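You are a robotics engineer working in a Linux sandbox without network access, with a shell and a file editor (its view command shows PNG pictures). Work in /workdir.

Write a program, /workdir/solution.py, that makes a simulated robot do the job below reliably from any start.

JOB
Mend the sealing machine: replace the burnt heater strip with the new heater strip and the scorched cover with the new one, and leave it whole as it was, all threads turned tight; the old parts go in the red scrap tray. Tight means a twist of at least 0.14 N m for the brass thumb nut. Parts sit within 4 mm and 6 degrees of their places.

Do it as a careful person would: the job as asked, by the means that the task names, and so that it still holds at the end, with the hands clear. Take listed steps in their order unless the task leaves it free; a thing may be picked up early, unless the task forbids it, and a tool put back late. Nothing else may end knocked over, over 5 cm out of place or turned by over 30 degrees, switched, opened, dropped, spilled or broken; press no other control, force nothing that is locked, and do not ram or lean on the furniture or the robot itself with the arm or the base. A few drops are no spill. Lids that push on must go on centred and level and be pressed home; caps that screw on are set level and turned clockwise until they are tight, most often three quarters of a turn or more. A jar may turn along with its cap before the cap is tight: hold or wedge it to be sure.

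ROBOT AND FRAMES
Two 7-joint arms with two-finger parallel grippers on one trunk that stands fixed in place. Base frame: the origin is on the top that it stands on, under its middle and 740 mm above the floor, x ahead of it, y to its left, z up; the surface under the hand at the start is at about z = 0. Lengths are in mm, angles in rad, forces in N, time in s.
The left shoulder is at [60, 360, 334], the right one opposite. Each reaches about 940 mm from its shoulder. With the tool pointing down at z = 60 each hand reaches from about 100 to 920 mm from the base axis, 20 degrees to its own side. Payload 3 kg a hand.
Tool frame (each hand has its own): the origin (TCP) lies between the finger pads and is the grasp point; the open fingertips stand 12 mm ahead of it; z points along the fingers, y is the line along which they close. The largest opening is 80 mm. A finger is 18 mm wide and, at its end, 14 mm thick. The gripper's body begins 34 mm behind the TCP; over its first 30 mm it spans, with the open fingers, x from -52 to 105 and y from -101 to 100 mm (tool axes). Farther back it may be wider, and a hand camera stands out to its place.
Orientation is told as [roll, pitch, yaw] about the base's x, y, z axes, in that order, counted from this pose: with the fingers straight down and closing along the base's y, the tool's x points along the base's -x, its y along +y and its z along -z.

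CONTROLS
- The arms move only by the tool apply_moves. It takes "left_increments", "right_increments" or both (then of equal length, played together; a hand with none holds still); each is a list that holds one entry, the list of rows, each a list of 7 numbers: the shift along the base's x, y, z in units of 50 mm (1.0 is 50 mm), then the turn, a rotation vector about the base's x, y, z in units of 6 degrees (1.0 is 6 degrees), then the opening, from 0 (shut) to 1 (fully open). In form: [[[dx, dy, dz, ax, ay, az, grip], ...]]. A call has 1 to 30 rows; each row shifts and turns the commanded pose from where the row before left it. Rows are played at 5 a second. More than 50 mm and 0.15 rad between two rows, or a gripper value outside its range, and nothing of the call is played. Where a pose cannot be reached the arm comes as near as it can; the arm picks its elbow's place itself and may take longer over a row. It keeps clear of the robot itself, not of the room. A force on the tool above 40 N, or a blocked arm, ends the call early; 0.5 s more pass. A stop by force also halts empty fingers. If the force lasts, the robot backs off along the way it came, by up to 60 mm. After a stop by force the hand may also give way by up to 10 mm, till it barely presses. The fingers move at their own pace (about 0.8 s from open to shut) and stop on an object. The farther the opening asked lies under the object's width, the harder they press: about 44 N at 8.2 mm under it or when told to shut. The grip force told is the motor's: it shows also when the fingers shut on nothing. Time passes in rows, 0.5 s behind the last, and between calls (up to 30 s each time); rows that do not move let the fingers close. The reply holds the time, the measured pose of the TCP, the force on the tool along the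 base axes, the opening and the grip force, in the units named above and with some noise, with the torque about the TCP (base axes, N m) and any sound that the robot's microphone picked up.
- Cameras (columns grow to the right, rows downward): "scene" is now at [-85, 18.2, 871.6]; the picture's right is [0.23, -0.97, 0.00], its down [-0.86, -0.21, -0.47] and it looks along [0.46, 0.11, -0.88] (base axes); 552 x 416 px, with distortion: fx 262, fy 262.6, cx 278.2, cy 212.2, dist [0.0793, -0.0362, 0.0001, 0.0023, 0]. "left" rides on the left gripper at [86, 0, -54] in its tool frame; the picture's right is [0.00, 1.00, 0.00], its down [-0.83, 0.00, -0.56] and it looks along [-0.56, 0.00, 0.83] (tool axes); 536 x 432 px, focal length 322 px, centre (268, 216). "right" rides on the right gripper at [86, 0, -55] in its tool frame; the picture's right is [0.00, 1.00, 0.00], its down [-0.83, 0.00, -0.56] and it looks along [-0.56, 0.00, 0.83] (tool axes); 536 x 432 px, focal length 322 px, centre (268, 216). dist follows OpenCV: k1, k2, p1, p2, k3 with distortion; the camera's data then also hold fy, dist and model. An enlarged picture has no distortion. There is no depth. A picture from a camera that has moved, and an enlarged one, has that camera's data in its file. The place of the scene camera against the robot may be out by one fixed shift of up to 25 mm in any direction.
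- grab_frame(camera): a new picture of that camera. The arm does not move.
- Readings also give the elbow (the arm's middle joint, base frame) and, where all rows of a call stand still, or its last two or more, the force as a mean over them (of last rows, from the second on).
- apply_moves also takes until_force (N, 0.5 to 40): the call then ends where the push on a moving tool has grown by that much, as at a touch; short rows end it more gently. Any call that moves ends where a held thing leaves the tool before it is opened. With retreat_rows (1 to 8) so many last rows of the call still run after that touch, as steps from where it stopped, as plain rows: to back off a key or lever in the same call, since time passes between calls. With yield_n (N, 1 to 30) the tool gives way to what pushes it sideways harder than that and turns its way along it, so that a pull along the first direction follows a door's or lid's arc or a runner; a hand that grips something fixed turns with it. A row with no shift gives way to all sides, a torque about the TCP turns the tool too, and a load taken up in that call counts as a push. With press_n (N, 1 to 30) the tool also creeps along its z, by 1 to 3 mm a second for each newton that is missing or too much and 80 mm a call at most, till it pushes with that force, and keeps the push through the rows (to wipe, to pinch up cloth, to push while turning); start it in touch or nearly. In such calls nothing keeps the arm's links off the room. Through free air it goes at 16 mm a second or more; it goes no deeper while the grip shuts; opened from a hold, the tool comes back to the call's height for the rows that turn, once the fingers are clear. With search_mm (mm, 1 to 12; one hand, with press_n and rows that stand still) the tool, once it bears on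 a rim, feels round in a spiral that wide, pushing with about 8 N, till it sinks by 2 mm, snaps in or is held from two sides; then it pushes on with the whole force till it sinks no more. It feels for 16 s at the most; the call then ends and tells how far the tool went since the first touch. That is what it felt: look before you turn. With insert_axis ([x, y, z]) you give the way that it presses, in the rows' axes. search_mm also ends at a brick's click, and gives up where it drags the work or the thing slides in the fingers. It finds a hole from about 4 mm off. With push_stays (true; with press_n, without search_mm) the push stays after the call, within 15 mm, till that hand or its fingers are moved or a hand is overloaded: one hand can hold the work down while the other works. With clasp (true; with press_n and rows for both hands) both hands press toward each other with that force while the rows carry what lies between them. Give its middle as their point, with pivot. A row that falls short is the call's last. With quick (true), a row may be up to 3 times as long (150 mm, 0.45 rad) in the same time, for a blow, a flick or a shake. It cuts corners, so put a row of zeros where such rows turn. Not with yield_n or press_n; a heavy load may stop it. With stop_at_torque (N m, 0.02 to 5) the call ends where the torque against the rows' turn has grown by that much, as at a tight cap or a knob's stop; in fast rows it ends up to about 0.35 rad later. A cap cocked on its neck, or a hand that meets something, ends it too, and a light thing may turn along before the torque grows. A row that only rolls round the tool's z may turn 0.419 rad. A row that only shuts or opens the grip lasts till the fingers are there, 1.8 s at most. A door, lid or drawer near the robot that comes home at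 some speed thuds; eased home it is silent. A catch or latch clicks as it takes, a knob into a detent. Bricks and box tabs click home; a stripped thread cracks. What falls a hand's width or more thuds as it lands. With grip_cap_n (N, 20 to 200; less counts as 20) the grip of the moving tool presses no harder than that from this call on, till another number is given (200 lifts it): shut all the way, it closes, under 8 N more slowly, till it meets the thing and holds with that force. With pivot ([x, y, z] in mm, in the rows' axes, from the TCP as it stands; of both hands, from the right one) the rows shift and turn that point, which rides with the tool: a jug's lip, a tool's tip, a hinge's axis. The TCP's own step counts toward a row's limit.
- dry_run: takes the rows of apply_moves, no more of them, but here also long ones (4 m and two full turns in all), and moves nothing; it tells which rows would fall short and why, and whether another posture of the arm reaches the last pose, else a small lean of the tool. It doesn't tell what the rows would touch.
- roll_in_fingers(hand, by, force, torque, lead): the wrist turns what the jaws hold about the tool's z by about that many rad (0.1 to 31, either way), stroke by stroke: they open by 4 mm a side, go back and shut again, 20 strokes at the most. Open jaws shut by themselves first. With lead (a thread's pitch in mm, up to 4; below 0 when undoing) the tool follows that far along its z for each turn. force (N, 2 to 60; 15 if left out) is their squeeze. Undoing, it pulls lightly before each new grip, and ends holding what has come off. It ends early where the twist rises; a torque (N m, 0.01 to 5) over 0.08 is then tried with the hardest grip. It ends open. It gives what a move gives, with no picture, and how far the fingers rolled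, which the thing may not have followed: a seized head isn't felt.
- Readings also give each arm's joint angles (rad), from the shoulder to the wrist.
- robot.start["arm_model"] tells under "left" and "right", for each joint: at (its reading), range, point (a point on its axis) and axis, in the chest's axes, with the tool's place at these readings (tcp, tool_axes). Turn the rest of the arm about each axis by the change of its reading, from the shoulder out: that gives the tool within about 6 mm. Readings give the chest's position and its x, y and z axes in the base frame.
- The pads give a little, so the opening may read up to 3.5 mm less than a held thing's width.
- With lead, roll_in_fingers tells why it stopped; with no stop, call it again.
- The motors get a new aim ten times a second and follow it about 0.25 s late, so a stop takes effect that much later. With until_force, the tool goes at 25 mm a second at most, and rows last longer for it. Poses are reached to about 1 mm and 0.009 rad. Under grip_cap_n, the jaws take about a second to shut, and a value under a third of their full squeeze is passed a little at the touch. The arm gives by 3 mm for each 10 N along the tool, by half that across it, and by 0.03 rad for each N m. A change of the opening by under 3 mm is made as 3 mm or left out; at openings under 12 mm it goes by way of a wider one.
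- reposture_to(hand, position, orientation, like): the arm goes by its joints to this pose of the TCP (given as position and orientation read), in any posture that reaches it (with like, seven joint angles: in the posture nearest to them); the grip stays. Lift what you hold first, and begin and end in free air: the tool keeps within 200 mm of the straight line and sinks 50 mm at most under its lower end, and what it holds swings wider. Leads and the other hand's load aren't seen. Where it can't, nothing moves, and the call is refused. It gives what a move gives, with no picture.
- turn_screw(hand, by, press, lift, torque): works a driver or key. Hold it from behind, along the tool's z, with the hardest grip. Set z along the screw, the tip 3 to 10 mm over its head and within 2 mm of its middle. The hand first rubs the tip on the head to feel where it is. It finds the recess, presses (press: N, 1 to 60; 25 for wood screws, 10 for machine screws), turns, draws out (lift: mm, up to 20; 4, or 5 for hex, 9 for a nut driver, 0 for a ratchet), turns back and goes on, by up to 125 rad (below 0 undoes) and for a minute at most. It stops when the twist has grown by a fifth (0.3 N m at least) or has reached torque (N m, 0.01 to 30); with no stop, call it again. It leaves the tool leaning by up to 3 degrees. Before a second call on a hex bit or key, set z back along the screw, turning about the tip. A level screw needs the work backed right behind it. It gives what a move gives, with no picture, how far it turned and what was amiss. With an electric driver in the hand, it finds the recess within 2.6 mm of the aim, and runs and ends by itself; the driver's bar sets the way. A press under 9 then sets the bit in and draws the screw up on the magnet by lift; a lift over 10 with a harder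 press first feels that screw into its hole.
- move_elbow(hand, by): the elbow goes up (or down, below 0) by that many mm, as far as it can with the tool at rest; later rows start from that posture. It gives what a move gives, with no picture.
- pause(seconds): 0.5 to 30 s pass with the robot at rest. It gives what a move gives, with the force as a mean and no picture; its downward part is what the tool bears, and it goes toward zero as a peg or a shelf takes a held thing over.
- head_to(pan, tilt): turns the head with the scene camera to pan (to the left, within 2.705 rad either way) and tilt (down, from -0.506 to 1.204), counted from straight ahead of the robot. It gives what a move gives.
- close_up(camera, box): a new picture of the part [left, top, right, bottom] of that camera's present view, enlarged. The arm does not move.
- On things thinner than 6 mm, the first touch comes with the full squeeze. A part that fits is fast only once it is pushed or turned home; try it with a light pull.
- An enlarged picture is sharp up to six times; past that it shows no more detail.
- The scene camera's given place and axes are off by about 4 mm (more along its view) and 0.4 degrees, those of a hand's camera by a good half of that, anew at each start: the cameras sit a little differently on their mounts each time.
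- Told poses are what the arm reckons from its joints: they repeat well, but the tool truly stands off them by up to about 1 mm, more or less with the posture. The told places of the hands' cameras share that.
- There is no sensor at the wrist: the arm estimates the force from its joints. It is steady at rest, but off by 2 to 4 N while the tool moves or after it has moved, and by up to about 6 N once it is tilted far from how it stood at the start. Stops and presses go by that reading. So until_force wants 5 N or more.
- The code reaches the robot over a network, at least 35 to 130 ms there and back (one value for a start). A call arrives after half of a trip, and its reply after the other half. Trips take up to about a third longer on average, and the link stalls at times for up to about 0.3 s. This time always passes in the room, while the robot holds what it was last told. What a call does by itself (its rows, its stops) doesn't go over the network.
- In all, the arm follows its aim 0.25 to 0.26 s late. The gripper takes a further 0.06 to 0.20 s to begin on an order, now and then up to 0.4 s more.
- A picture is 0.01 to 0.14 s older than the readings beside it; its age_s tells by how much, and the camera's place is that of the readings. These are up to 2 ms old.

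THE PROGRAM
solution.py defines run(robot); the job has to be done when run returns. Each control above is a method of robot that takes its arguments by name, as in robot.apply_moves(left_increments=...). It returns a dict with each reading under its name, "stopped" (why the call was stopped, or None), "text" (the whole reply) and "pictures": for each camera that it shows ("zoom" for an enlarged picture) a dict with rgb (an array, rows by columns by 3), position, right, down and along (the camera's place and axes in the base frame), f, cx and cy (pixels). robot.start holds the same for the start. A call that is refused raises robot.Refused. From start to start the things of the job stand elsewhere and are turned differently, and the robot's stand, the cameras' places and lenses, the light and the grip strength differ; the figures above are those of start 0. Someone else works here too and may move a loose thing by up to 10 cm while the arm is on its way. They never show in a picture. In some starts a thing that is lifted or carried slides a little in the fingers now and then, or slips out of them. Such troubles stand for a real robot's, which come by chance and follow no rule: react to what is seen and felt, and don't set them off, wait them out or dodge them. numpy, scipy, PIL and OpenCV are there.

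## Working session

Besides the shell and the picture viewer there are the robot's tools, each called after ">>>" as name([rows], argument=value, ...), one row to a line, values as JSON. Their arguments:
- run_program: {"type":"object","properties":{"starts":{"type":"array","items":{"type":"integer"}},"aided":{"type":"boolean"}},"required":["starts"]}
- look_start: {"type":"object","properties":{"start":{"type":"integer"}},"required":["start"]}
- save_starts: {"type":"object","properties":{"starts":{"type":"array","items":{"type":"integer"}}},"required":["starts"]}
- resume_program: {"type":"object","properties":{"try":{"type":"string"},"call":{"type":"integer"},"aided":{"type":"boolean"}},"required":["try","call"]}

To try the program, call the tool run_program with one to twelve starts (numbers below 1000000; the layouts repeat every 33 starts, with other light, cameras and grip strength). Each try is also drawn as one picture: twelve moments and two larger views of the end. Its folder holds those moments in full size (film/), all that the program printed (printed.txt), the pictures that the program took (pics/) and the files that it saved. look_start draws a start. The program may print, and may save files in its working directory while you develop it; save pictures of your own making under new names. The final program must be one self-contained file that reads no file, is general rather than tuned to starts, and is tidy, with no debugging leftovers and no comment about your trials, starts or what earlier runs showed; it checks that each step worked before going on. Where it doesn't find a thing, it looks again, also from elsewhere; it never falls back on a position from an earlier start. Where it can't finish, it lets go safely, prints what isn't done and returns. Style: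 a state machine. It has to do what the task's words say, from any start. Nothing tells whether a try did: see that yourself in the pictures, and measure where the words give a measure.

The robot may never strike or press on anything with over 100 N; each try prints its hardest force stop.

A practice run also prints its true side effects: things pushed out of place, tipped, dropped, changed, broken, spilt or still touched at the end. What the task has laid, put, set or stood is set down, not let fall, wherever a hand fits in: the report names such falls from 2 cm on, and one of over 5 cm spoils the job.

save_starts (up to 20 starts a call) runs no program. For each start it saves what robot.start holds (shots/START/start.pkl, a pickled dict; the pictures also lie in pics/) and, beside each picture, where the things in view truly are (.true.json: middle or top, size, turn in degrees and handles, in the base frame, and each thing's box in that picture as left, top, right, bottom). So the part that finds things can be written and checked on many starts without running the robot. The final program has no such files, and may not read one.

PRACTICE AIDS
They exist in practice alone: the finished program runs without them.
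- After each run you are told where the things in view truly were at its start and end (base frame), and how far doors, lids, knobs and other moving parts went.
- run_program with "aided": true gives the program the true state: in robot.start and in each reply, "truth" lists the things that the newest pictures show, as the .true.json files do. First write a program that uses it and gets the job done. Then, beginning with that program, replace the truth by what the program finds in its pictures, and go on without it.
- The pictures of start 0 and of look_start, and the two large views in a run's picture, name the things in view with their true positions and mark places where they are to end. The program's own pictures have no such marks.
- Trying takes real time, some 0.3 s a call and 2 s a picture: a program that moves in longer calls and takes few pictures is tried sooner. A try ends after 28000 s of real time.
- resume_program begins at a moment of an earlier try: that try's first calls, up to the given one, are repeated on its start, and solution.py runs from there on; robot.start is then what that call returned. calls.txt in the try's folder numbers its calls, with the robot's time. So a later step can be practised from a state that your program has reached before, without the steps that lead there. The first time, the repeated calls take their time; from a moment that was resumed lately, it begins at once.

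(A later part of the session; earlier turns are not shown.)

```bash
cd /workdir; cat src/d_hand.py src/e_room.py
```

```text
# ------------------------------------------------------------------------------------------------------------ a hand

FULL_OPENING, EMPTY = 80.0, 2.0
ROWS_A_CALL = 30


class Setback(Exception):
    """Something went otherwise than planned; the step may be tried again."""


class Lost(Setback):
    """A thing is not where it should be, and has to be looked for near that pose."""

    def __init__(self, part, near, how):
        super().__init__(f"the {part.name} {how}")
        self.part, self.near = part, near


class Hand:
    """An arm with its gripper and its camera.

    aim and opening are what it was last told. load is the part that it holds, and held is that part's pose in the
    tool's frame.
    """

    def __init__(self, robot, side, readings):
        self.robot, self.side, self.readings = robot, side, readings
        self.sign = 1 if side == "left" else -1
        self.shoulder = np.array([60.0, 360.0 * self.sign, 334.0])
        self.aim, self.opening = self.pose, min(self.read("width"), FULL_OPENING)
        self.mount = self.white = self.load = self.held = None
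        self.heard = ""

    def read(self, name):
        return self.readings[f"{self.side}_{name}"]

    @property
    def pose(self):
        turn = Rotation.from_euler("xyz", self.read("orientation")).as_matrix()
        return rigid(turn @ FINGERS_DOWN, self.read("position"))

    def call(self, control, **arguments):
        reply = getattr(self.robot, control)(**arguments)
        self.readings.update(reply)
        self.heard += str(reply.get("heard", ""))
        return reply

    def bearing(self, pose):
        """The direction from the shoulder to a pose, in degrees."""
        return np.degrees(np.arctan2(*(pose[:3, 3] - self.shoulder)[1::-1]))

    def wrist_yaw(self, pose):
        """The tool's yaw, counted the way round that the wrist can turn."""
        middle = self.bearing(pose) - 45 * self.sign
        return middle + wrap(np.degrees(np.arctan2(-pose[1, 0] - pose[0, 1], pose[1, 1] - pose[0, 0])) - middle)

    def wrist_turn(self, start, end):
        """The change of yaw from start to end. A slight one goes the short way even at the end of the wrist's range."""
        turn = self.wrist_yaw(end) - self.wrist_yaw(start)
        return wrap(turn) if abs(wrap(turn)) < 30 else turn

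    def between(self, start, end, shares):
        """Poses at these shares of the straight way from start to end."""
        yaw, turn = self.wrist_yaw(start), self.wrist_turn(start, end)
        first, last = flat(yaw=-yaw) @ rigid(start[:3, :3]), flat(yaw=-yaw - turn) @ rigid(end[:3, :3])
        tip, shift = np.degrees(turn_between(first, last)), end[:3, 3] - start[:3, 3]
        return [flat(*(start[:3, 3] + s * shift), yaw + s * turn) @ nudge([0, 0, 0, *(s * tip)]) @ first
                for s in shares]

    def swing(self, start, end):
        """The degrees that the tool turns from start to end."""
        return max(abs(self.wrist_turn(start, end)), np.degrees(np.linalg.norm(turn_between(start, end))))

    def trace(self, corners, pace, turn=7.0):
        """Poses along a way through the corners, at most pace (mm) and turn (degrees) apart."""
        poses = []
        for start, end in zip(corners, corners[1:]):
            count = int(max(np.linalg.norm((end - start)[:3, 3]) / pace, self.swing(start, end) / turn) - 1e-6) + 1
            poses += self.between(start, end, np.arange(1, count + 1) / count)
        return poses

    def increments(self, steps):
        before = [self.aim] + [pose for pose, _ in steps]
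        rows = [[*(pose - last)[:3, 3] / 50, *np.degrees(turn_between(last, pose)) / 6, opening / FULL_OPENING]
                for last, (pose, opening) in zip(before, steps)]
        return {f"{self.side}_increments": [np.array(rows).tolist()]}

    def reaches(self, poses):
        """How many of the poses the arm would reach, one after the other."""
        report = self.robot.dry_run(**self.increments([(pose, self.opening) for pose in poses]))["text"]
        short = re.search(r"row (\d+)", report)
        return int(short.group(1)) - 1 if short else len(poses)

    def play(self, steps, **options):
        """Go through the steps, each a pose and an opening. Tells whether it was stopped on the way."""
        for first in range(0, len(steps), ROWS_A_CALL):
            batch = steps[first:first + ROWS_A_CALL]
            reply = self.call("apply_moves", **self.increments(batch), **options)
            halted = bool(reply["stopped"]) or any("out of reach" in key for key in reply)
            self.aim, self.opening = batch[-1]
            if halted or np.linalg.norm((self.pose - self.aim)[:3, 3]) > 5:
                self.aim = self.pose
            if self.load and (self.read("width") < EMPTY or "left the tool" in str(reply["stopped"])):
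                part, self.load = self.load, None
                raise Lost(part, self.pose @ self.held, "has left the fingers")
            if halted:
                return True
        return False

    def follow(self, poses, opening=None, **options):
        return self.play([(pose, self.opening if opening is None else opening) for pose in poses], **options)

    def move(self, *corners, pace=40.0, **options):
        """Go straight from corner to corner, and wait a row at each so that it is not cut."""
        return self.follow(self.trace([self.aim, *(pose for pose in corners for _ in range(2))], pace), **options)

    def feel(self, rise, pace=0.7, force=6.0):
        """Go slowly up or down. Tells whether that much force came up before the end."""
        return self.move(raised(self.aim, rise), pace=pace, until_force=force)

    def creep(self, goal, slow=4.0, force=8.0):
        """Go toward a goal till that much force comes up, over the last stretch at a slow pace."""
        way = (goal - self.aim)[:3, 3]
        near = flat(*-unit(way) * min(slow, np.linalg.norm(way))) @ goal
        self.follow(self.trace([self.aim, near], 2.5) + self.trace([near, goal, goal], 0.7), until_force=force)

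    def release(self, rise):
        """Ease off after a press, and lift the hand away."""
        self.follow([self.aim] * 6, press_n=2)
        self.move(raised(self.aim, rise), pace=10)
        self.aim = self.pose

    def grip(self, opening):
        self.follow([self.aim] * 2, opening)

    def take_up(self, part, pose):
        """Note that the fingers have shut on a part at that pose, which centres and squares it between them."""
        middle = flat(*part.bulk.corners.mean(0))
        lying = inv(self.pose) @ pose @ middle
        pitch = np.degrees(np.arctan2(lying[0, 2], lying[2, 2]))
        self.load, self.held = part, flat(lying[0, 3], 0, lying[2, 3]) @ pitched(pitch) @ inv(middle)

    def grip_nothing(self, opening):
        self.load = None
        self.grip(opening)

    def rolled(self, degrees, opening):
        """Steps that roll the tool about its own axis, clockwise as seen from behind it."""
        count = int(abs(degrees) / 23) + 1
        return [(self.aim @ flat(yaw=degrees * (i + 1) / count), opening) for i in range(count)]

    def twist(self):
        """The torque about the upright, as the mean of a few readings."""
        return np.mean([self.call("pause", seconds=0.5)[f"{self.side}_torque"][2] for _ in range(3)])

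    def settle(self, goal, points, tolerance=0.35, tries=6):
        """Come down onto the goal, aiming off against the joints' play till the points (tool frame) are there."""
        aim = goal
        for _ in range(tries):
            if self.move(raised(aim, 3), aim):
                raise Setback(f"the {self.side} hand was stopped on its way")
            if np.linalg.norm((moved(goal, points) - moved(self.pose, points))[:, :2], axis=1).max() < tolerance:
                return
            turn = Rotation.from_rotvec(0.75 * turn_between(self.pose, goal)).as_matrix()
            aim = rigid(turn @ aim[:3, :3], aim[:3, 3] + 0.75 * (goal - self.pose)[:3, 3])

    def take_posture(self, pose, joints):
        """Take the tool to a pose through free air, with the arm near these joint angles, if the arm finds a way."""
        orientation = Rotation.from_matrix(pose[:3, :3] @ FINGERS_DOWN).as_euler("xyz")
        with suppress(self.robot.Refused):
            self.call("reposture_to", hand=self.side, position=pose[:3, 3].tolist(),
                      orientation=orientation.tolist(), like=list(joints))
        self.aim = self.pose

    def raise_elbow(self):
        """The elbow sinks sideways with every sweep of the arm, which costs the wrist some of its range."""
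        if abs(self.read("joint angles")[2]) > 0.6:
            self.call("move_elbow", hand=self.side, by=120)
            self.aim = self.pose

    def calibrate(self):
        """Find the camera's true place on the gripper from where it sees the open fingers. Tells whether it did."""
        picture = self.call("grab_frame", camera=self.side)["pictures"][self.side]
        axes = Rotation.from_matrix(np.array([picture["right"], picture["down"], picture["along"]]).T).as_matrix()
        view = View(picture, inv(self.pose) @ rigid(axes, picture["position"]))
        pads = fit([view], pad_lines(FULL_OPENING), np.eye(4), (8, 8, 8, 0, 0, 0), loose=(0, 0, 0, 0.3, 0.05, 0.3))
        if pads.support > 0.75:
            self.mount, self.white = inv(pads.pose) @ view.camera, view.white
        return self.mount is not None

    def view(self, box=None):
        """What the hand's camera sees, or the box of it enlarged."""
        if box is None:
            picture = self.call("grab_frame", camera=self.side)["pictures"][self.side]
        else:
            picture = self.call("close_up", camera=self.side, box=box)["pictures"]["zoom"]
        return View(picture, self.pose @ self.mount, [(fingers(self.read("width")), self.pose)], self.white)
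# -------------------------------------------------------------------------------------------- the room and its ways

CELL, MAP_CORNER, MAP_CELLS = 4.0, np.array([-100.0, -800.0]), (220, 400)
FAR = 35.0
# How far (mm) a load may slide down in the fingers on the way, and how far (degrees) it may tip.
MOST_SLIDE, MOST_TIP = 6.0, 8.0


def spread_out(points, poses):
    """The points at each of the poses, as an array of poses by four by points."""
    return np.array(poses, np.float32) @ np.c_[points, np.ones(len(points))].T.astype(np.float32)


def planes_of(things):
    """The planes of each solid of the things, in the base frame."""
    return [(solid.planes @ inv(pose)).astype(np.float32)
            for solids, pose in things for solid in solids if solid.planes is not None]


def gaps(points, poses, things):
    """For each pose of the points, how far they keep from the things; more than FAR counts as FAR."""
    cloud = spread_out(points, poses)
    extent = np.array(list(itertools.product(*zip(cloud.min((0, 2)), cloud.max((0, 2)))))).T
    near = [planes for planes in planes_of(things) if (planes @ extent).min(1).max() < FAR]
    return np.min([np.full(len(cloud), FAR), *((planes @ cloud).max(1).min(1) for planes in near)], axis=0)


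def relief(things, margin):
    """A map of how high the things stand, each grown by the margin."""
    x, y = (MAP_CORNER + CELL * np.indices(MAP_CELLS).reshape(2, -1).T).T.astype(np.float32)
    heights = np.zeros(len(x))
    for a, b, c, d in (planes.T[..., None] for planes in planes_of(things)):
        upper = c[:, 0] > -1e-4
        meets = (margin - d - a * x - b * y) / np.where(np.abs(c) < 1e-4, 1e-4, c)
        top = meets[upper].min(0)
        heights = np.maximum(heights, np.where(top > meets[~upper].max(0), top, 0))
    return heights.reshape(MAP_CELLS)


def elbow_slack(hand, pose):
    """How much nearer to the shoulder the wrist could come before the elbow is fully bent."""
    axis = pose[..., :3, 2]
    inward = hand.shoulder - (pose[..., :3, 3] - 207 * axis)
    aside = inward - axis * (inward * axis).sum(-1, keepdims=True)
    return np.linalg.norm(inward - 88 * unit(aside), axis=-1) - 212


class Room:
    """Where each thing was last seen or left, and how a hand gets past them."""

    def __init__(self):
        self.at = {}
        self.body = skin(HAND_BODY)
        self.leaflet = [ALL_THINGS], np.eye(4)

    def on_sealer(self, pose):
        x, y, z = (inv(self.at[SEALER]) @ pose)[:3, 3]
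        return abs(x) < 150 and -85 < y < 35 and DECK - 5 < z < 90

    def in_tray(self, part):
        if part not in self.at:
            return False
        x, y, z = np.abs(moved(inv(self.at[TRAY]) @ self.at[part], part.bulk.corners)).max(0)
        return x < 152 and y < 72 and z < 45

    def seat(self, part):
        return self.at[SEALER] @ part.seat

    def seated(self, part):
        """Whether a part lies on its seat; a nut may still stand at the top of its thread."""
        if part not in self.at or part.lie:
            return False
        local = inv(self.seat(part)) @ self.at[part]
        if part in NUTS:
            return np.linalg.norm(local[:2, 3]) < 4 and local[2, 3] < THREAD_LENGTH + 3
        ends = moved(local, [(s * part.length / 2, 0, 0) for s in SIDES])
        return abs(local[0, 3]) < 3.5 and np.abs(ends[:, 1:]).max() < 4 and local[2, 2] > 0.99

    def free_places(self, part):
        """Places on the table for a part, the best first: roomy, and neither near the arm's foot nor the wall."""
        edge = min(-TABLE_RIGHT[0], self.at[SEALER][1, 3] - TABLE_RIGHT[1])
        rows = range(-480, 600 if part in SPARES else 250, 15)
        places = [flat(x, y, 0, yaw) for x in range(70, 551, 30) for y in rows for yaw in (0, 90, -90)]
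        others = [([other.bulk], pose) for other, pose in self.at.items() if other is not part]
        room = gaps(skin([block(both(part.length / 2), both(48), (0, 24))], 12), places, others + self.bounds())
        room = np.minimum(room, [moved(place, part.bulk.corners)[:, 1].min() - edge for place in places])
        awkward = [(abs(place[0, 3] - 460) + abs(heading(place) - 5) + abs(place[1, 3] + 100) / 5) / 6
                   for place in places]
        return [places[i] for i in np.argsort(awkward - room) if room[i] > 5][:200]

    def rests(self, part):
        """Where a part may wait for its turn, the best first: spares in their tray, upright nuts on the sealer."""
        own = [self.at[SPARES_TRAY] @ SPARE_RESTS[part] @ flat(yaw=yaw) for yaw in (0, 180)] if part in SPARES else []
        if part in NUTS and not part.lie:
            twins = [pose for nut, pose in self.at.items() if nut in NUTS and nut is not part]
            own = [self.at[SEALER] @ rest @ flat(yaw=yaw) for rest in NUT_RESTS for yaw in (0, 90, 180, -90)]
            own = [rest for rest in own if all(distance(rest, twin) > 42 for twin in twins)]
        return own + self.free_places(part)

    def parked(self, part):
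        """Whether a part lies out of the way: on the table or, if it is a nut, at one of the nuts' rests."""
        rests = [self.at[SEALER] @ rest for rest in NUT_RESTS if part in NUTS]
        return part in self.at and (self.at[part][2, 3] < 1 or any(distance(rest, self.at[part]) < 8 for rest in rests))

    def note(self, part, pose):
        """Keep a thing's new pose; what lies on the sealer goes along with it."""
        if part is SEALER and SEALER in self.at:
            for rider in [other for other, place in self.at.items() if self.on_sealer(place)]:
                self.at[rider] = pose @ inv(self.at[SEALER]) @ self.at[rider]
        self.at[part] = pose

    def things(self, *without):
        """The solids of what may hide a thing or stand in the way, each with its pose."""
        known = [([TABLE], np.eye(4))] + [(part.solids, pose) for part, pose in self.at.items() if part not in without]
        return known + ([(SEALER_ARM, self.at[SEALER])] if SEALER in self.at else [])

    def bounds(self):
        """The room that a hand stays out of."""
        left = min(TABLE_LEFT[0], self.at[SEALER][1, 3] + TABLE_LEFT[1]) if SEALER in self.at else TABLE_LEFT[0]
        return [(FIXTURES, np.eye(4)), ([SIDE_WALL], flat(y=left)), self.leaflet]

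    def admits(self, hand, poses):
        """Whether the hand's body is clear of everything at these poses, and within the arm's range."""
        slack = elbow_slack(hand, np.array(poses))
        return (-12 < slack.min() and slack.max() < 520
                and gaps(self.body, poses, self.bounds() + self.things()).min() > 2)

    def ways(self, hand, goal):
        """Ways over all things to the goal, from the best on: short, easy for the arm, and low if it has a load."""
        slid = [flat(z=MOST_SLIDE) @ pitched(tip) @ hand.held for tip in both(MOST_TIP)] if hand.load else []
        load = np.concatenate([skin(fingers(hand.read("width"))), *(moved(at, skin([hand.load.bulk])) for at in slid)])
        points = np.r_[self.body, load]
        ground = np.maximum(relief(self.bounds(), -1), relief([([LOW_THINGS], np.eye(4)), *self.things()], 9))
        start, found = hand.aim, []
        shares = np.linspace(0, 1, int(max(distance(start, goal) / 24, hand.swing(start, goal) / 6.9)) + 2)
        straight = np.array(hand.between(start, goal, shares))
        sideways = unit(np.cross((0, 0, 1), (goal - start)[:3, 3]))
        for turning in ((0, 1), (0, 0.5), (0.5, 1)):
            turned = np.array(hand.between(start, goal, np.interp(shares, turning, (0, 1))))
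            for aside, where in itertools.product((0, -40, 40, -90, 90, -150, 150, -220, 220), (0.5, 0.25, 0.75)):
                poses, detour = turned.copy(), np.interp(shares, (0, where, 1), (0, aside, 0))
                poses[:, :3, 3] = straight[:, :3, 3] + np.outer(detour, sideways)
                x, y, z, _ = spread_out(points, poses).swapaxes(0, 1)
                cells = tuple(np.rint((along - corner) / CELL).astype(int).clip(0, count - 1)
                              for along, corner, count in zip((x, y), MAP_CORNER, MAP_CELLS))
                sunk = ground[cells] - z
                poses[:, 2, 3] += maximum_filter1d(sunk[:, sunk[0] < 200].max(1).clip(0), 3)
                way = [start, *poses, goal]
                length = np.linalg.norm(np.diff(np.array(way)[:, :3, 3], axis=0), axis=1).sum()
                cramped = np.maximum(10 - elbow_slack(hand, poses), 0).max() ** 2
                fall = 6 * poses[:, 2, 3].mean() if hand.load else 0
                brush = 60 * max(-gaps(load, poses, [(SHOULDERS, np.eye(4))]).min(), 0) if hand.load else 0
                if poses[:, 2, 3].max() < 460:
                    found.append((length + cramped + fall + brush + 30 * (turning != (0, 1)), way))
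        return [way for _, way in sorted(found, key=lambda entry: entry[0])]

    def route(self, hand, goal, then=()):
        """A way to the goal that the arm can follow, and go on from to the poses in then; or None."""
        ways = self.ways(hand, goal) if self.admits(hand, [goal, *then]) else []
        for k, way in enumerate(ways[:3] + ways[3:30:4]):
            poses = [*way[1:-2:len(way) // 12 + 1], way[-2], goal, *then]
            missed = len(poses) - hand.reaches(poses)
            if not missed:
                return way
            if k and missed <= len(then) + 2:
                break
        return None

    def travel(self, hand, goal, then=(), opening=None):
        """Take the hand to the goal if there is a way, and tell whether there was. An empty hand takes the opening."""
        way, opening = self.route(hand, goal, then), None if hand.load else opening
        if way and hand.follow(hand.trace([*way[:2], *way[1:-1], *way[-2:], goal], 40), opening):
            raise Setback(f"the {hand.side} hand was stopped on its way")
        return way is not None
```

```bash
cd /workdir; cat src/f_looking.py src/b_things.py
```

```text
# ---------------------------------------------------------------------------------------------------- finding things

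ASIDE = {"left": tool_at(520, 440, 420), "right": tool_at(400, -250, 350)}
# The arms' usual joints there, and the left one's with its shoulder turned away so that the other gets at the left nut.
POSTURES = {"left": (-0.25, -0.3, 0.1, 2.17, 0.0, 1.27, -0.2), "right": (0.3, -0.5, 0.0, 2.5, 0.0, 1.1, 0.3)}
LEFT_TUCKED_AWAY = (1.0, -0.57, -0.97, 2.14, -0.47, 1.37, 0.2)
# Where the camera goes, about the place where a thing went missing; and the heights at which it is looked for.
SEARCH_ROUND = ((0, 0), (0, -90), (-80, 0), (0, 90), (80, 0), (0, -230), (0, 230), (-150, -130), (-150, 130),
                (190, -130), (190, 130))
SEARCH_HEIGHTS = (3, 19, 35, 52, 70)
Sighting = namedtuple("Sighting", "merit sure lie pose middle")


def lookouts(hand, place, away):
    """Tool poses from which the camera looks at a place from that far away, the steepest views first."""
    for lean, yaw in itertools.product((30, 10, -10), (0, hand.bearing(place))):
        tool = tool_at(yaw=yaw, lean=lean)
        yield flat(*place[:3, 3] - moved(tool @ hand.mount, (0, 0, away))) @ tool


def rested(part, pose):
    """A part's pose, laid level on one of the surfaces if it is nearly there."""
    laid = level(pose, min(SURFACES, key=lambda z: abs(z - pose[2, 3])))
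    off = moved(laid, part.bulk.corners) - moved(pose, part.bulk.corners)
    return laid if np.abs(off[:, 2]).max() < 3.5 else pose


class Looker:
    """Both hands, of which one is at work at a time, and how its camera keeps track of the things."""

    def __init__(self, robot):
        readings = dict(robot.start)
        self.left, self.right = Hand(robot, "left", readings), Hand(robot, "right", readings)
        self.hand, self.room = self.left, Room()
        self.at = self.room.at

    @property
    def idle(self):
        return self.right if self.hand is self.left else self.left

    def go_aside(self, hand, to_rest=False):
        """Take a hand aside, and its arm into the posture for work or for rest."""
        if not self.room.travel(hand, ASIDE[hand.side], opening=FULL_OPENING):
            hand.move(raised(hand.aim, max(ASIDE[hand.side][2, 3] - hand.aim[2, 3], 0)), pace=10, until_force=15)
        hand.take_posture(ASIDE[hand.side], LEFT_TUCKED_AWAY if to_rest and hand is self.left else POSTURES[hand.side])

    def use(self, hand):
        """Bring a hand to work, and the other one to rest."""
        if hand is not self.hand:
            self.go_aside(self.hand, to_rest=True)
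            self.hand = hand
            self.go_aside(hand)

    def can_go(self, goal, **options):
        return self.room.travel(self.hand, goal, **options)

    def go(self, goal, **options):
        if not self.can_go(goal, **options):
            raise Setback(f"the {self.hand.side} hand finds no way")

    def look_at(self, place, away):
        """Turn the camera on a place. Tells whether the hand got there."""
        return any(self.can_go(pose, opening=FULL_OPENING) for pose in lookouts(self.hand, place, away))

    def look(self, box=None):
        """A view from the hand; a whole one also tells anew how its load lies in the fingers."""
        hand = self.hand
        view = hand.view(box)
        if hand.load and box is None:
            self.check_hold(view)
        if hand.load:
            view.screens.append(([hand.load.bulk], hand.pose @ hand.held))
        return view

    def check_hold(self, view):
        """Find how the load lies in the fingers. It may have slid down, and tipped about the line between them."""
        hand, part = self.hand, self.hand.load
        spans = (0, 0, 2, 0, 0, 0) if part in NUTS else (3, 0, 1.5, 0, 2, 0)
        loose = (0, 0.2, 0, 0, 0, 0) if part in NUTS else (0, 0.3, 0, 0, 0, 0.5)

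        def slid(sink, tip):
            seen = fit([view], part.solids, raised(hand.pose @ pitched(tip) @ hand.held, -sink), spans, loose=loose)
            return seen._replace(support=seen.support - 0.003 * (abs(sink) + abs(tip)))

        best = slid(0, 0)
        if best.support < 0.85:
            tips = (0,) if part in NUTS else range(-12, 13, 4)
            best = max((slid(sink, tip) for sink in (-2, 0, 3, 6, 9) for tip in tips), key=lambda seen: seen.support)
        if best.support > 0.5:
            hand.held = inv(hand.pose) @ best.pose

    def judged(self, views, part, seen):
        """A fit, with no support where the colour is wrong or where the part's twin is known to lie."""
        coloured = colour_share(views, part, seen.pose, self.room.things(part)) > (0.2 if part.lie else 0.4)
        twin = any(other is not part and other.kind == part.kind and distance(place, seen.pose) < 12
                   for other, place in self.at.items())
        return seen if coloured and not twin else seen._replace(support=0.0, merit=0.0)

    def match(self, views, part, pose):
        """Fit a part that lies near a pose, as high and as tilted as that."""
        spans = (12 if part in STRIPS else 4, 4, 0, 0, 0, 0 if part.round else 2 if part.length > 30 else 10)
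        seen = fit(views, part.solids, pose, spans, self.room.things(part), loose=(0, 0, 0.7, 0, 0, 0))
        return self.judged(views, part, seen._replace(pose=pose @ level(inv(pose) @ seen.pose, 0)))

    def scan(self, view, part, guess, reach, swing):
        """Fits of a part at its likeliest places round a guess."""
        found = [self.match([view], part, pose) for pose in candidates(view, part, guess, reach, swing)]
        return [seen for seen in found if seen.spread[:2].max() < 1.5]

    def find(self, part, middle):
        """Look for a part that has not been seen yet, far round the middle of where it belongs."""
        if part not in self.at:
            best = max(self.scan(self.look(), part, middle, 180, 35), key=lambda seen: seen.merit, default=None)
            if best is None or best.support < (0.5 if part.tint else 0.65):
                raise Lost(part, middle, "is not in sight")
            self.room.note(part, best.pose)

    def spot(self, part, view=None):
        """See a part where it was left, or else near there. Returns how far it was off; 0 where it is hidden."""
        view, known = view or self.look(), self.at[part]
        stayed = best = self.match([view], part, known)
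        if np.isinf(stayed.spread[0]):
            return 0.0
        if stayed.support < 0.9:
            best = max([stayed, *self.scan(view, part, known, 130, 20)],
                       key=lambda seen: seen.merit + 0.06 * (seen is stayed))
        off = distance(best.pose, known) + abs(np.radians(heading(inv(known) @ best.pose))) * part.length / 2
        if best.support < (0.8 if off > 12 else 0.5 if part.tint else 0.65):
            raise Lost(part, known, "is not seen where it was left")
        self.room.note(part, best.pose)
        return off

    def try_lie(self, views, part, lie, middle):
        """Fit a part to several views, taking it to lie in a certain way with its middle near a pose."""
        part.assume(lie)
        centre, others = flat(*part.bulk.corners.mean(0)), self.room.things(part)
        if part in NUTS:
            stages = [(6, 6, 10, 0, 0, 0), (2, 2, 2, 10, 0, 0) if part.round else (2, 2, 2, 0, 0, 15)]
        elif part.hold:
            stages = [(0, 8, 10, 0, 20, 4), (25, 2, 2, 0, 0, 0), (0, 5, 7, 15, 0, 0)]
        else:
            stages = [(12, 12, 0, 0, 0, 3)]
        pose = middle @ inv(centre)
        for spans in stages:
            seen = fit(views, part.solids, pose, spans, others, loose=(3, 3, 3, 6, 4, 2) if part.hold else None)
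            pose = seen.pose
        seen = self.judged(views, part, seen)
        lies_there = abs(gaps(skin(part.solids), [pose], others)[0]) < 4 and seen.spread[:3].max() < 1.5
        usual = lie == (UPSIDE_DOWN if part in NUTS else 0)
        merit = (seen.support + seen.merit) / 2 + 0.08 * usual + 0.2 * lies_there - 0.1 * abs(pose[2, 1])
        return Sighting(merit, lies_there and seen.support > 0.92 - 0.02 * len(views), lie, pose, pose @ centre)

    def recognise(self, views, part, guesses):
        """The likeliest way that a part lies: upright at one of the guesses, or otherwise at one of the best."""
        found = sorted((self.try_lie(views, part, 0, guess) for guess in guesses), key=lambda seen: -seen.merit)
        places = [seen.middle for k, seen in enumerate(found)
                  if all(np.linalg.norm((other.middle - seen.middle)[:3, 3]) > 8 for other in found[:k])][:3]
        if part in NUTS:
            others = [(UPSIDE_DOWN, np.eye(4))] + [(lie, flat(yaw=yaw) @ pitched(slant)) for yaw in range(0, 360, 30)
                                                   for lie, slant in ((1, 0), (0, NUT_SLANT))]
        else:
            others = [(lie, rolled(roll)) for lie in range(4) for roll in (0, -30, 30) if part.hold][1:]
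        for place, (lie, turn) in itertools.product(places, others):
            found.append(self.try_lie(views, part, lie, place @ rolled(-roll_of(place)) @ turn))
        return max(found, key=lambda seen: seen.merit)

    def seek(self, part, near):
        """Look down round a place from one side after the other till the views agree on where a part lies."""
        views, guesses = [], []
        for shift in SEARCH_ROUND:
            place = level(flat(*shift) @ near, 30)
            if self.look_at(place, 220 + 0.6 * part.length):
                views.append(self.look())
                views[-1].screens += self.room.bounds()
                guesses += self.guesses(views, part, place)
            if len(views) > 2 and guesses:
                self.review(views, part)
                seen = self.recognise(views, part, guesses)
                guesses = [seen.middle]
                if seen.sure:
                    part.assume(seen.lie)
                    self.room.note(part, rested(part, seen.pose))
                    return
        raise Setback(f"the {part.name} is nowhere to be seen")

    def review(self, views, lost):
        """See whether the things on the table, other than the lost one, have been nudged."""
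        for thing in [thing for thing, pose in self.at.items() if thing is not lost and pose[2, 3] < DECK - 5]:
            spans = (12, 12, 0, 0, 0, 8 if thing.hold else 3)
            seen = fit(views, thing.solids, self.at[thing], spans, self.room.things(thing, lost))
            if seen.support > 0.8 and seen.spread[:2].max() < 0.4:
                self.room.note(thing, seen.pose)

    def guesses(self, views, part, place):
        """Where the last view may show the middle of a part. In every other view, known edges are passed over."""
        part.assume(UPSIDE_DOWN if len(views) % 3 == 0 else 0)
        heights, swing = (SEARCH_HEIGHTS, 90) if part.hold else ((0,), 40)
        known = self.room.things(part) if len(views) % 2 else ()
        return [pose @ flat(*part.bulk.corners.mean(0)) for height in heights
                for pose in candidates(views[-1], part, level(place, height), 170, swing, 3, 15, known)]
# ----------------------------------------------------------------------------------------------------------- things

SIDES = (-1, 1)
STUD_AT, DECK, TRAY_FLOOR, RESTS = 128.0, 52.0, 6.0, 18.0
SURFACES = (0.0, TRAY_FLOOR, RESTS, 22.0, DECK, 62.0, 67.0)
THREAD_PITCH, THREAD_LENGTH = 0.8, 5.0
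# The degrees by which a nut leans when it lies on the edges of its neck and its head.
NUT_SLANT = 48.0

# Where the fingers take a part: along it toward the camera, above its underside, the tool's lean, the opening
# before, the opening that is read once they hold it, and how high the sides are that they hold.
Hold = namedtuple("Hold", "along height lean opening width side")
# solids give the edges; face is the half length, half width and height of a patch with the thing's own colour, and
# tint is that colour against the table's, as log(red / green) and log(blue / green); grain is the step of a search;
# frame is the pose in which the shape has the upright thing.
Shape = namedtuple("Shape", "solids face tint grain hold frame", defaults=(None, np.eye(4)))
UPSIDE_DOWN = 2


class Part:
    """A thing, with a shape for each way that it may lie. lie is the number of the present one; 0 is upright."""

    def __init__(self, name, shapes, seat=None):
        self.name, self.kind, self.shapes, self.seat = name, name.split()[-1], shapes, seat
        self.assume(0)

    def assume(self, lie):
        self.lie = lie % len(self.shapes)
        self.solids, self.face, self.tint, self.grain, self.hold, self.frame = self.shapes[self.lie]
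        corners = corners_of(self.solids)
        self.bulk, self.length = block(*zip(corners.min(0), corners.max(0))), np.ptp(corners[:, 0])
        self.round = self.kind == "nut" and self.lie % 2 == 0


def all_lies(solids, face, tint, grain, turn, holds):
    """A part's shapes: upright, and then turned on by a quarter each time."""
    shapes = [Shape(solids, face, tint, grain, holds[0])]
    for quarters, hold in enumerate(holds[1:], 1):
        corners = moved(turn(90 * quarters), corners_of(solids))
        middle, bottom = (corners.min(0) + corners.max(0)) / 2, corners[:, 2].min()
        frame = flat(*-middle[:2], -bottom) @ turn(90 * quarters)
        core = face and (face[0], max(np.ptp(corners[:, 1]) / 2 - 5, 4), middle[2] - bottom)
        shapes.append(Shape([solid.placed(frame) for solid in solids], core, tint, grain, hold, frame))
    return shapes


def strip_shapes(lean, lean_on_edge):
    holes = [drum(s * STUD_AT, 0, 6.6, (0, 0)) for s in SIDES]
    solids = [box(both(136), both(7), (0, 5)), box(both(123), both(2.5), (5, 5))]
    solids += [hole.placed(side) for hole in holes for side in (flat(z=5), rolled(180))]
    upright, on_edge = Hold(lean + 5, 7.5, lean, 26, 13.0, 5), Hold(12, 14, lean_on_edge, 26, 4.5, 14)
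    return all_lies(solids, None, None, 1.4, rolled, (upright, on_edge, upright._replace(along=-30), on_edge))


def cover_shapes(tint, lean, lean_on_edge):
    solids = [box(both(86), both(10.5), (2, 18)), box(both(86), both(21), (0, 2)),
              box(both(86), both(8.5), (0, 0)).placed(rolled(180))]
    upright, on_edge = Hold(12, 18.5, lean, 38, 20.3, 18), Hold(12, 22, lean_on_edge, 54, 17.5, 31)
    holds = (upright, on_edge, Hold(-30, 20, lean, 54, 41.2, 18), on_edge)
    return all_lies(solids, (86, 10.5, 18), tint, 1.8, rolled, holds)


def frame_shapes():
    solids = [box(both(102), (s * 12.4, s * 23), (0, 8), radius=0.6) for s in SIDES]
    solids += [box((s * 90, s * 102), both(23), (18, 24), radius=0.6, edges="top") for s in SIDES]
    solids += [box((s * 90, s * 102), (t * 12.4, t * 23), (8, 18), edges=None) for s in SIDES for t in SIDES]
    upright, on_edge = Hold(15, 13.5, 0, 64, 45.4, 8), Hold(12, 44, 0, 46, 7.5, 46)
    return all_lies(solids, None, None, 1.5, rolled, (upright, on_edge, Hold(-30, 24, 0, 64, 45.4, 24), on_edge))


def nut_shapes():
    """The thumb nut has a head on a narrower neck, and takes the thread only neck down."""
    bore = drum(0, 0, 5.2, (0, 0))
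    solids = [drum(0, 0, 21.7, (4, 14)), drum(0, 0, 13.6, (0, 4)), bore.placed(flat(z=14)), bore.placed(rolled(180))]
    holds = (Hold(0, 14, 0, 31, 20.2, 14), Hold(0, 14, 46, 34, 20.2, 15), Hold(0, 16, 46, 31, 20.2, 10),
             Hold(0, 14, -20, 34, 20.2, 15))
    return all_lies(solids, (8, 8, 14), (0.25, -0.84), 1.2, pitched, holds)


def sealer_shapes(parts=()):
    solids = [box(both(150), (-85, 35), (1.8, DECK), radius=4.1), box(both(88), both(6.1), (DECK, 62))]
    for s in SIDES:
        solids += [box((s * 88, s * 141), both(10.5), (DECK, 62), radius=1), drum(s * STUD_AT, 0, 5, (62, 80)),
                   box((s * 56.3, s * 64), (-63.4, -82.5), (DECK, 88), radius=2)]
        solids += [box((s * 103.5, s * 108), (t * 13.6, t * 23), (DECK, 62), radius=1.3) for t in SIDES]
    solids += [solid.placed(part.seat) for part in parts for solid in part.solids]
    return [Shape(solids, None, (-0.22, 0.25), 2.6)]


def tray_shapes(length, width, height, tint=None, rests=()):
    x, y = length / 2, width / 2
    rim = [(sx * (x - 16) + 16 * np.cos(a), sy * (y - 16) + 16 * np.sin(a))
           for k, (sx, sy) in enumerate([(1, 1), (-1, 1), (-1, -1), (1, -1)])
           for a in np.linspace(k, k + 1, 4) * np.pi / 2]
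    solids = [prism(rim, height, height), block(both(x), both(y), (0, TRAY_FLOOR)), *rests]
    for s in SIDES:
        solids += [block(both(x), (s * (y - 4.5), s * y), (0, height)),
                   block((s * (x - 4.5), s * x), both(y), (0, height))]
    return [Shape(solids, (x - 4.5, y - 4.5, height), tint, 2.6)]


SEALER = Part("sealer", sealer_shapes())
TRAY = Part("scrap tray", tray_shapes(309, 149, 22, (0.94, -0.12)))
SPARES_TRAY = Part("spares tray", tray_shapes(299, 139, 16, rests=[block((s * 96, s * 104), (-50, -22), (0, RESTS))
                                                                   for s in SIDES]))
FRAME = Part("clip frame", frame_shapes(), flat(z=54))
OLD_COVER = Part("scorched cover", cover_shapes((0.24, -0.19), 22, 22), flat(z=DECK))
NEW_COVER = Part("new cover", cover_shapes((0.24, -0.37), 30, 0), flat(z=DECK))
OLD_STRIP = Part("burnt strip", strip_shapes(22, 22), flat(z=62))
NEW_STRIP = Part("new strip", strip_shapes(30, 0), flat(z=62))
RIGHT_NUT = Part("right nut", nut_shapes(), flat(-STUD_AT, 0, 67))
LEFT_NUT = Part("left nut", nut_shapes(), flat(STUD_AT, 0, 67))
NUTS, STRIPS = (RIGHT_NUT, LEFT_NUT), (OLD_STRIP, NEW_STRIP)
SCRAP, SPARES = (OLD_COVER, OLD_STRIP), (NEW_STRIP, NEW_COVER)
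AS_FOUND = (FRAME, OLD_COVER, OLD_STRIP, *NUTS)
WHOLE_SEALER = Part("whole sealer", sealer_shapes(AS_FOUND))
NUT_RESTS = (flat(-130, -56, DECK, -90), flat(-84, -40, DECK, -90))
SPARE_RESTS = {NEW_STRIP: flat(0, -36, RESTS), NEW_COVER: flat(0, 5, TRAY_FLOOR)}

# The sealer's raised arm.
SEALER_ARM = [Solid([(s * x, -73 - run + side, 82 + run + side) for x in (43.5, 55) for run in (0, 62)
                     for side in both(5.5)]) for s in SIDES]
SEALER_ARM += [block(both(56), (-77, -69), (78, 86)), block(both(82), (-152, -111), (124, 162))]
# The face of the leaflet, the room that it is given, and all the room behind the sealer that it may stand in.
LEAFLET = [box(both(210), (-303, 0), (-1, 0), edges="top").placed(nudge([0, 95, 0, -63.5, 0, 0]))]
LEAFLET_ROOM = Solid([(x, y, z) for x in both(222) for y, z in ((108, 0), (-32, 280), (-55, 280), (-108, 0))])
BEHIND_SEALER = Solid([(x, y, z) for x in (-255, 285) for y, z in ((-150, 0), (-235, 280), (-450, 280), (-450, 0))])
# The wall behind the table, the head's pole and the arms' feet, in the base frame; and the wall to the left.
FIXTURES = [block((640, 900), both(900), (0, 1200)), drum(0, 0, 100, (0, 900), edges=None)]
FIXTURES += [drum(60, s * 360, 170, (0, 440), edges=None) for s in SIDES]
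SIDE_WALL = block(both(900), (0, 300), (0, 1200))
# The room in which the shoulders turn. The arms keep clear of it by themselves, but their loads do not.
SHOULDERS = [Solid(corners_of([drum(60, s * 360, 170, (130, 440)), drum(60, s * 360, 290, (250, 440))])) for s in SIDES]

# How far the table reaches at the least from the robot and from the sealer; its top, the height of what lies on it,
# and that of all that may stand on it.
TABLE_RIGHT, TABLE_LEFT = (420.0, 530.0), (690.0, 575.0)
TABLE, LOW_THINGS, ALL_THINGS = (block(both(1500), both(1500), (-100, top)) for top in (0, 24, 280))

# The hand, in the tool's frame.
FINGERTIP = 12.0
PAD_LINES = [((8.69, 9.48, 9.48), (9.09, 9.40, -4.93)), ((7.98, 8.06, -6.09), (-5.95, 8.05, -6.07)),
             ((-7.43, 0.99, -6.27), (-7.36, 7.28, -6.47)), ((8.00, 2.48, 9.98), (8.25, 12.92, 10.15)),
             ((9.02, 14.26, 8.38), (9.00, 14.33, -4.57)), ((9.39, 1.00, -6.00), (9.72, 7.99, -6.24))]
HAND_BODY = [block(both(21), both(101), (-100, -36)), block((-52, -21), both(18), (-84, -47)),
             block((21, 111), both(20), (-90, -52)), drum(0, 0, 120, (-270, -100), edges=None)]


def pad_lines(opening):
    """The lines on the finger pads by which a hand's camera finds its own place."""
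    ends = [(np.array(line) + (0, opening / 2, 0)) * (1, s, 1) for line in PAD_LINES for s in SIDES]
    return [Solid([], [Edge(a, b, np.array([1.0, 0, 0]), np.zeros(3), 0.0) for a, b in ends], opaque=False)]


def fingers(opening):
    half = opening / 2
    tips = [block(both(9), (s * half, s * (half + 14.3)), (-6.3, FINGERTIP)) for s in SIDES]
    links = [Solid([(x, s * (half + y), z) for x in both(9.5)
                    for y, z in ((8, -6), (16, -5), (32, -22), (32, -36), (14, -36))]) for s in SIDES]
    return tips + links
```

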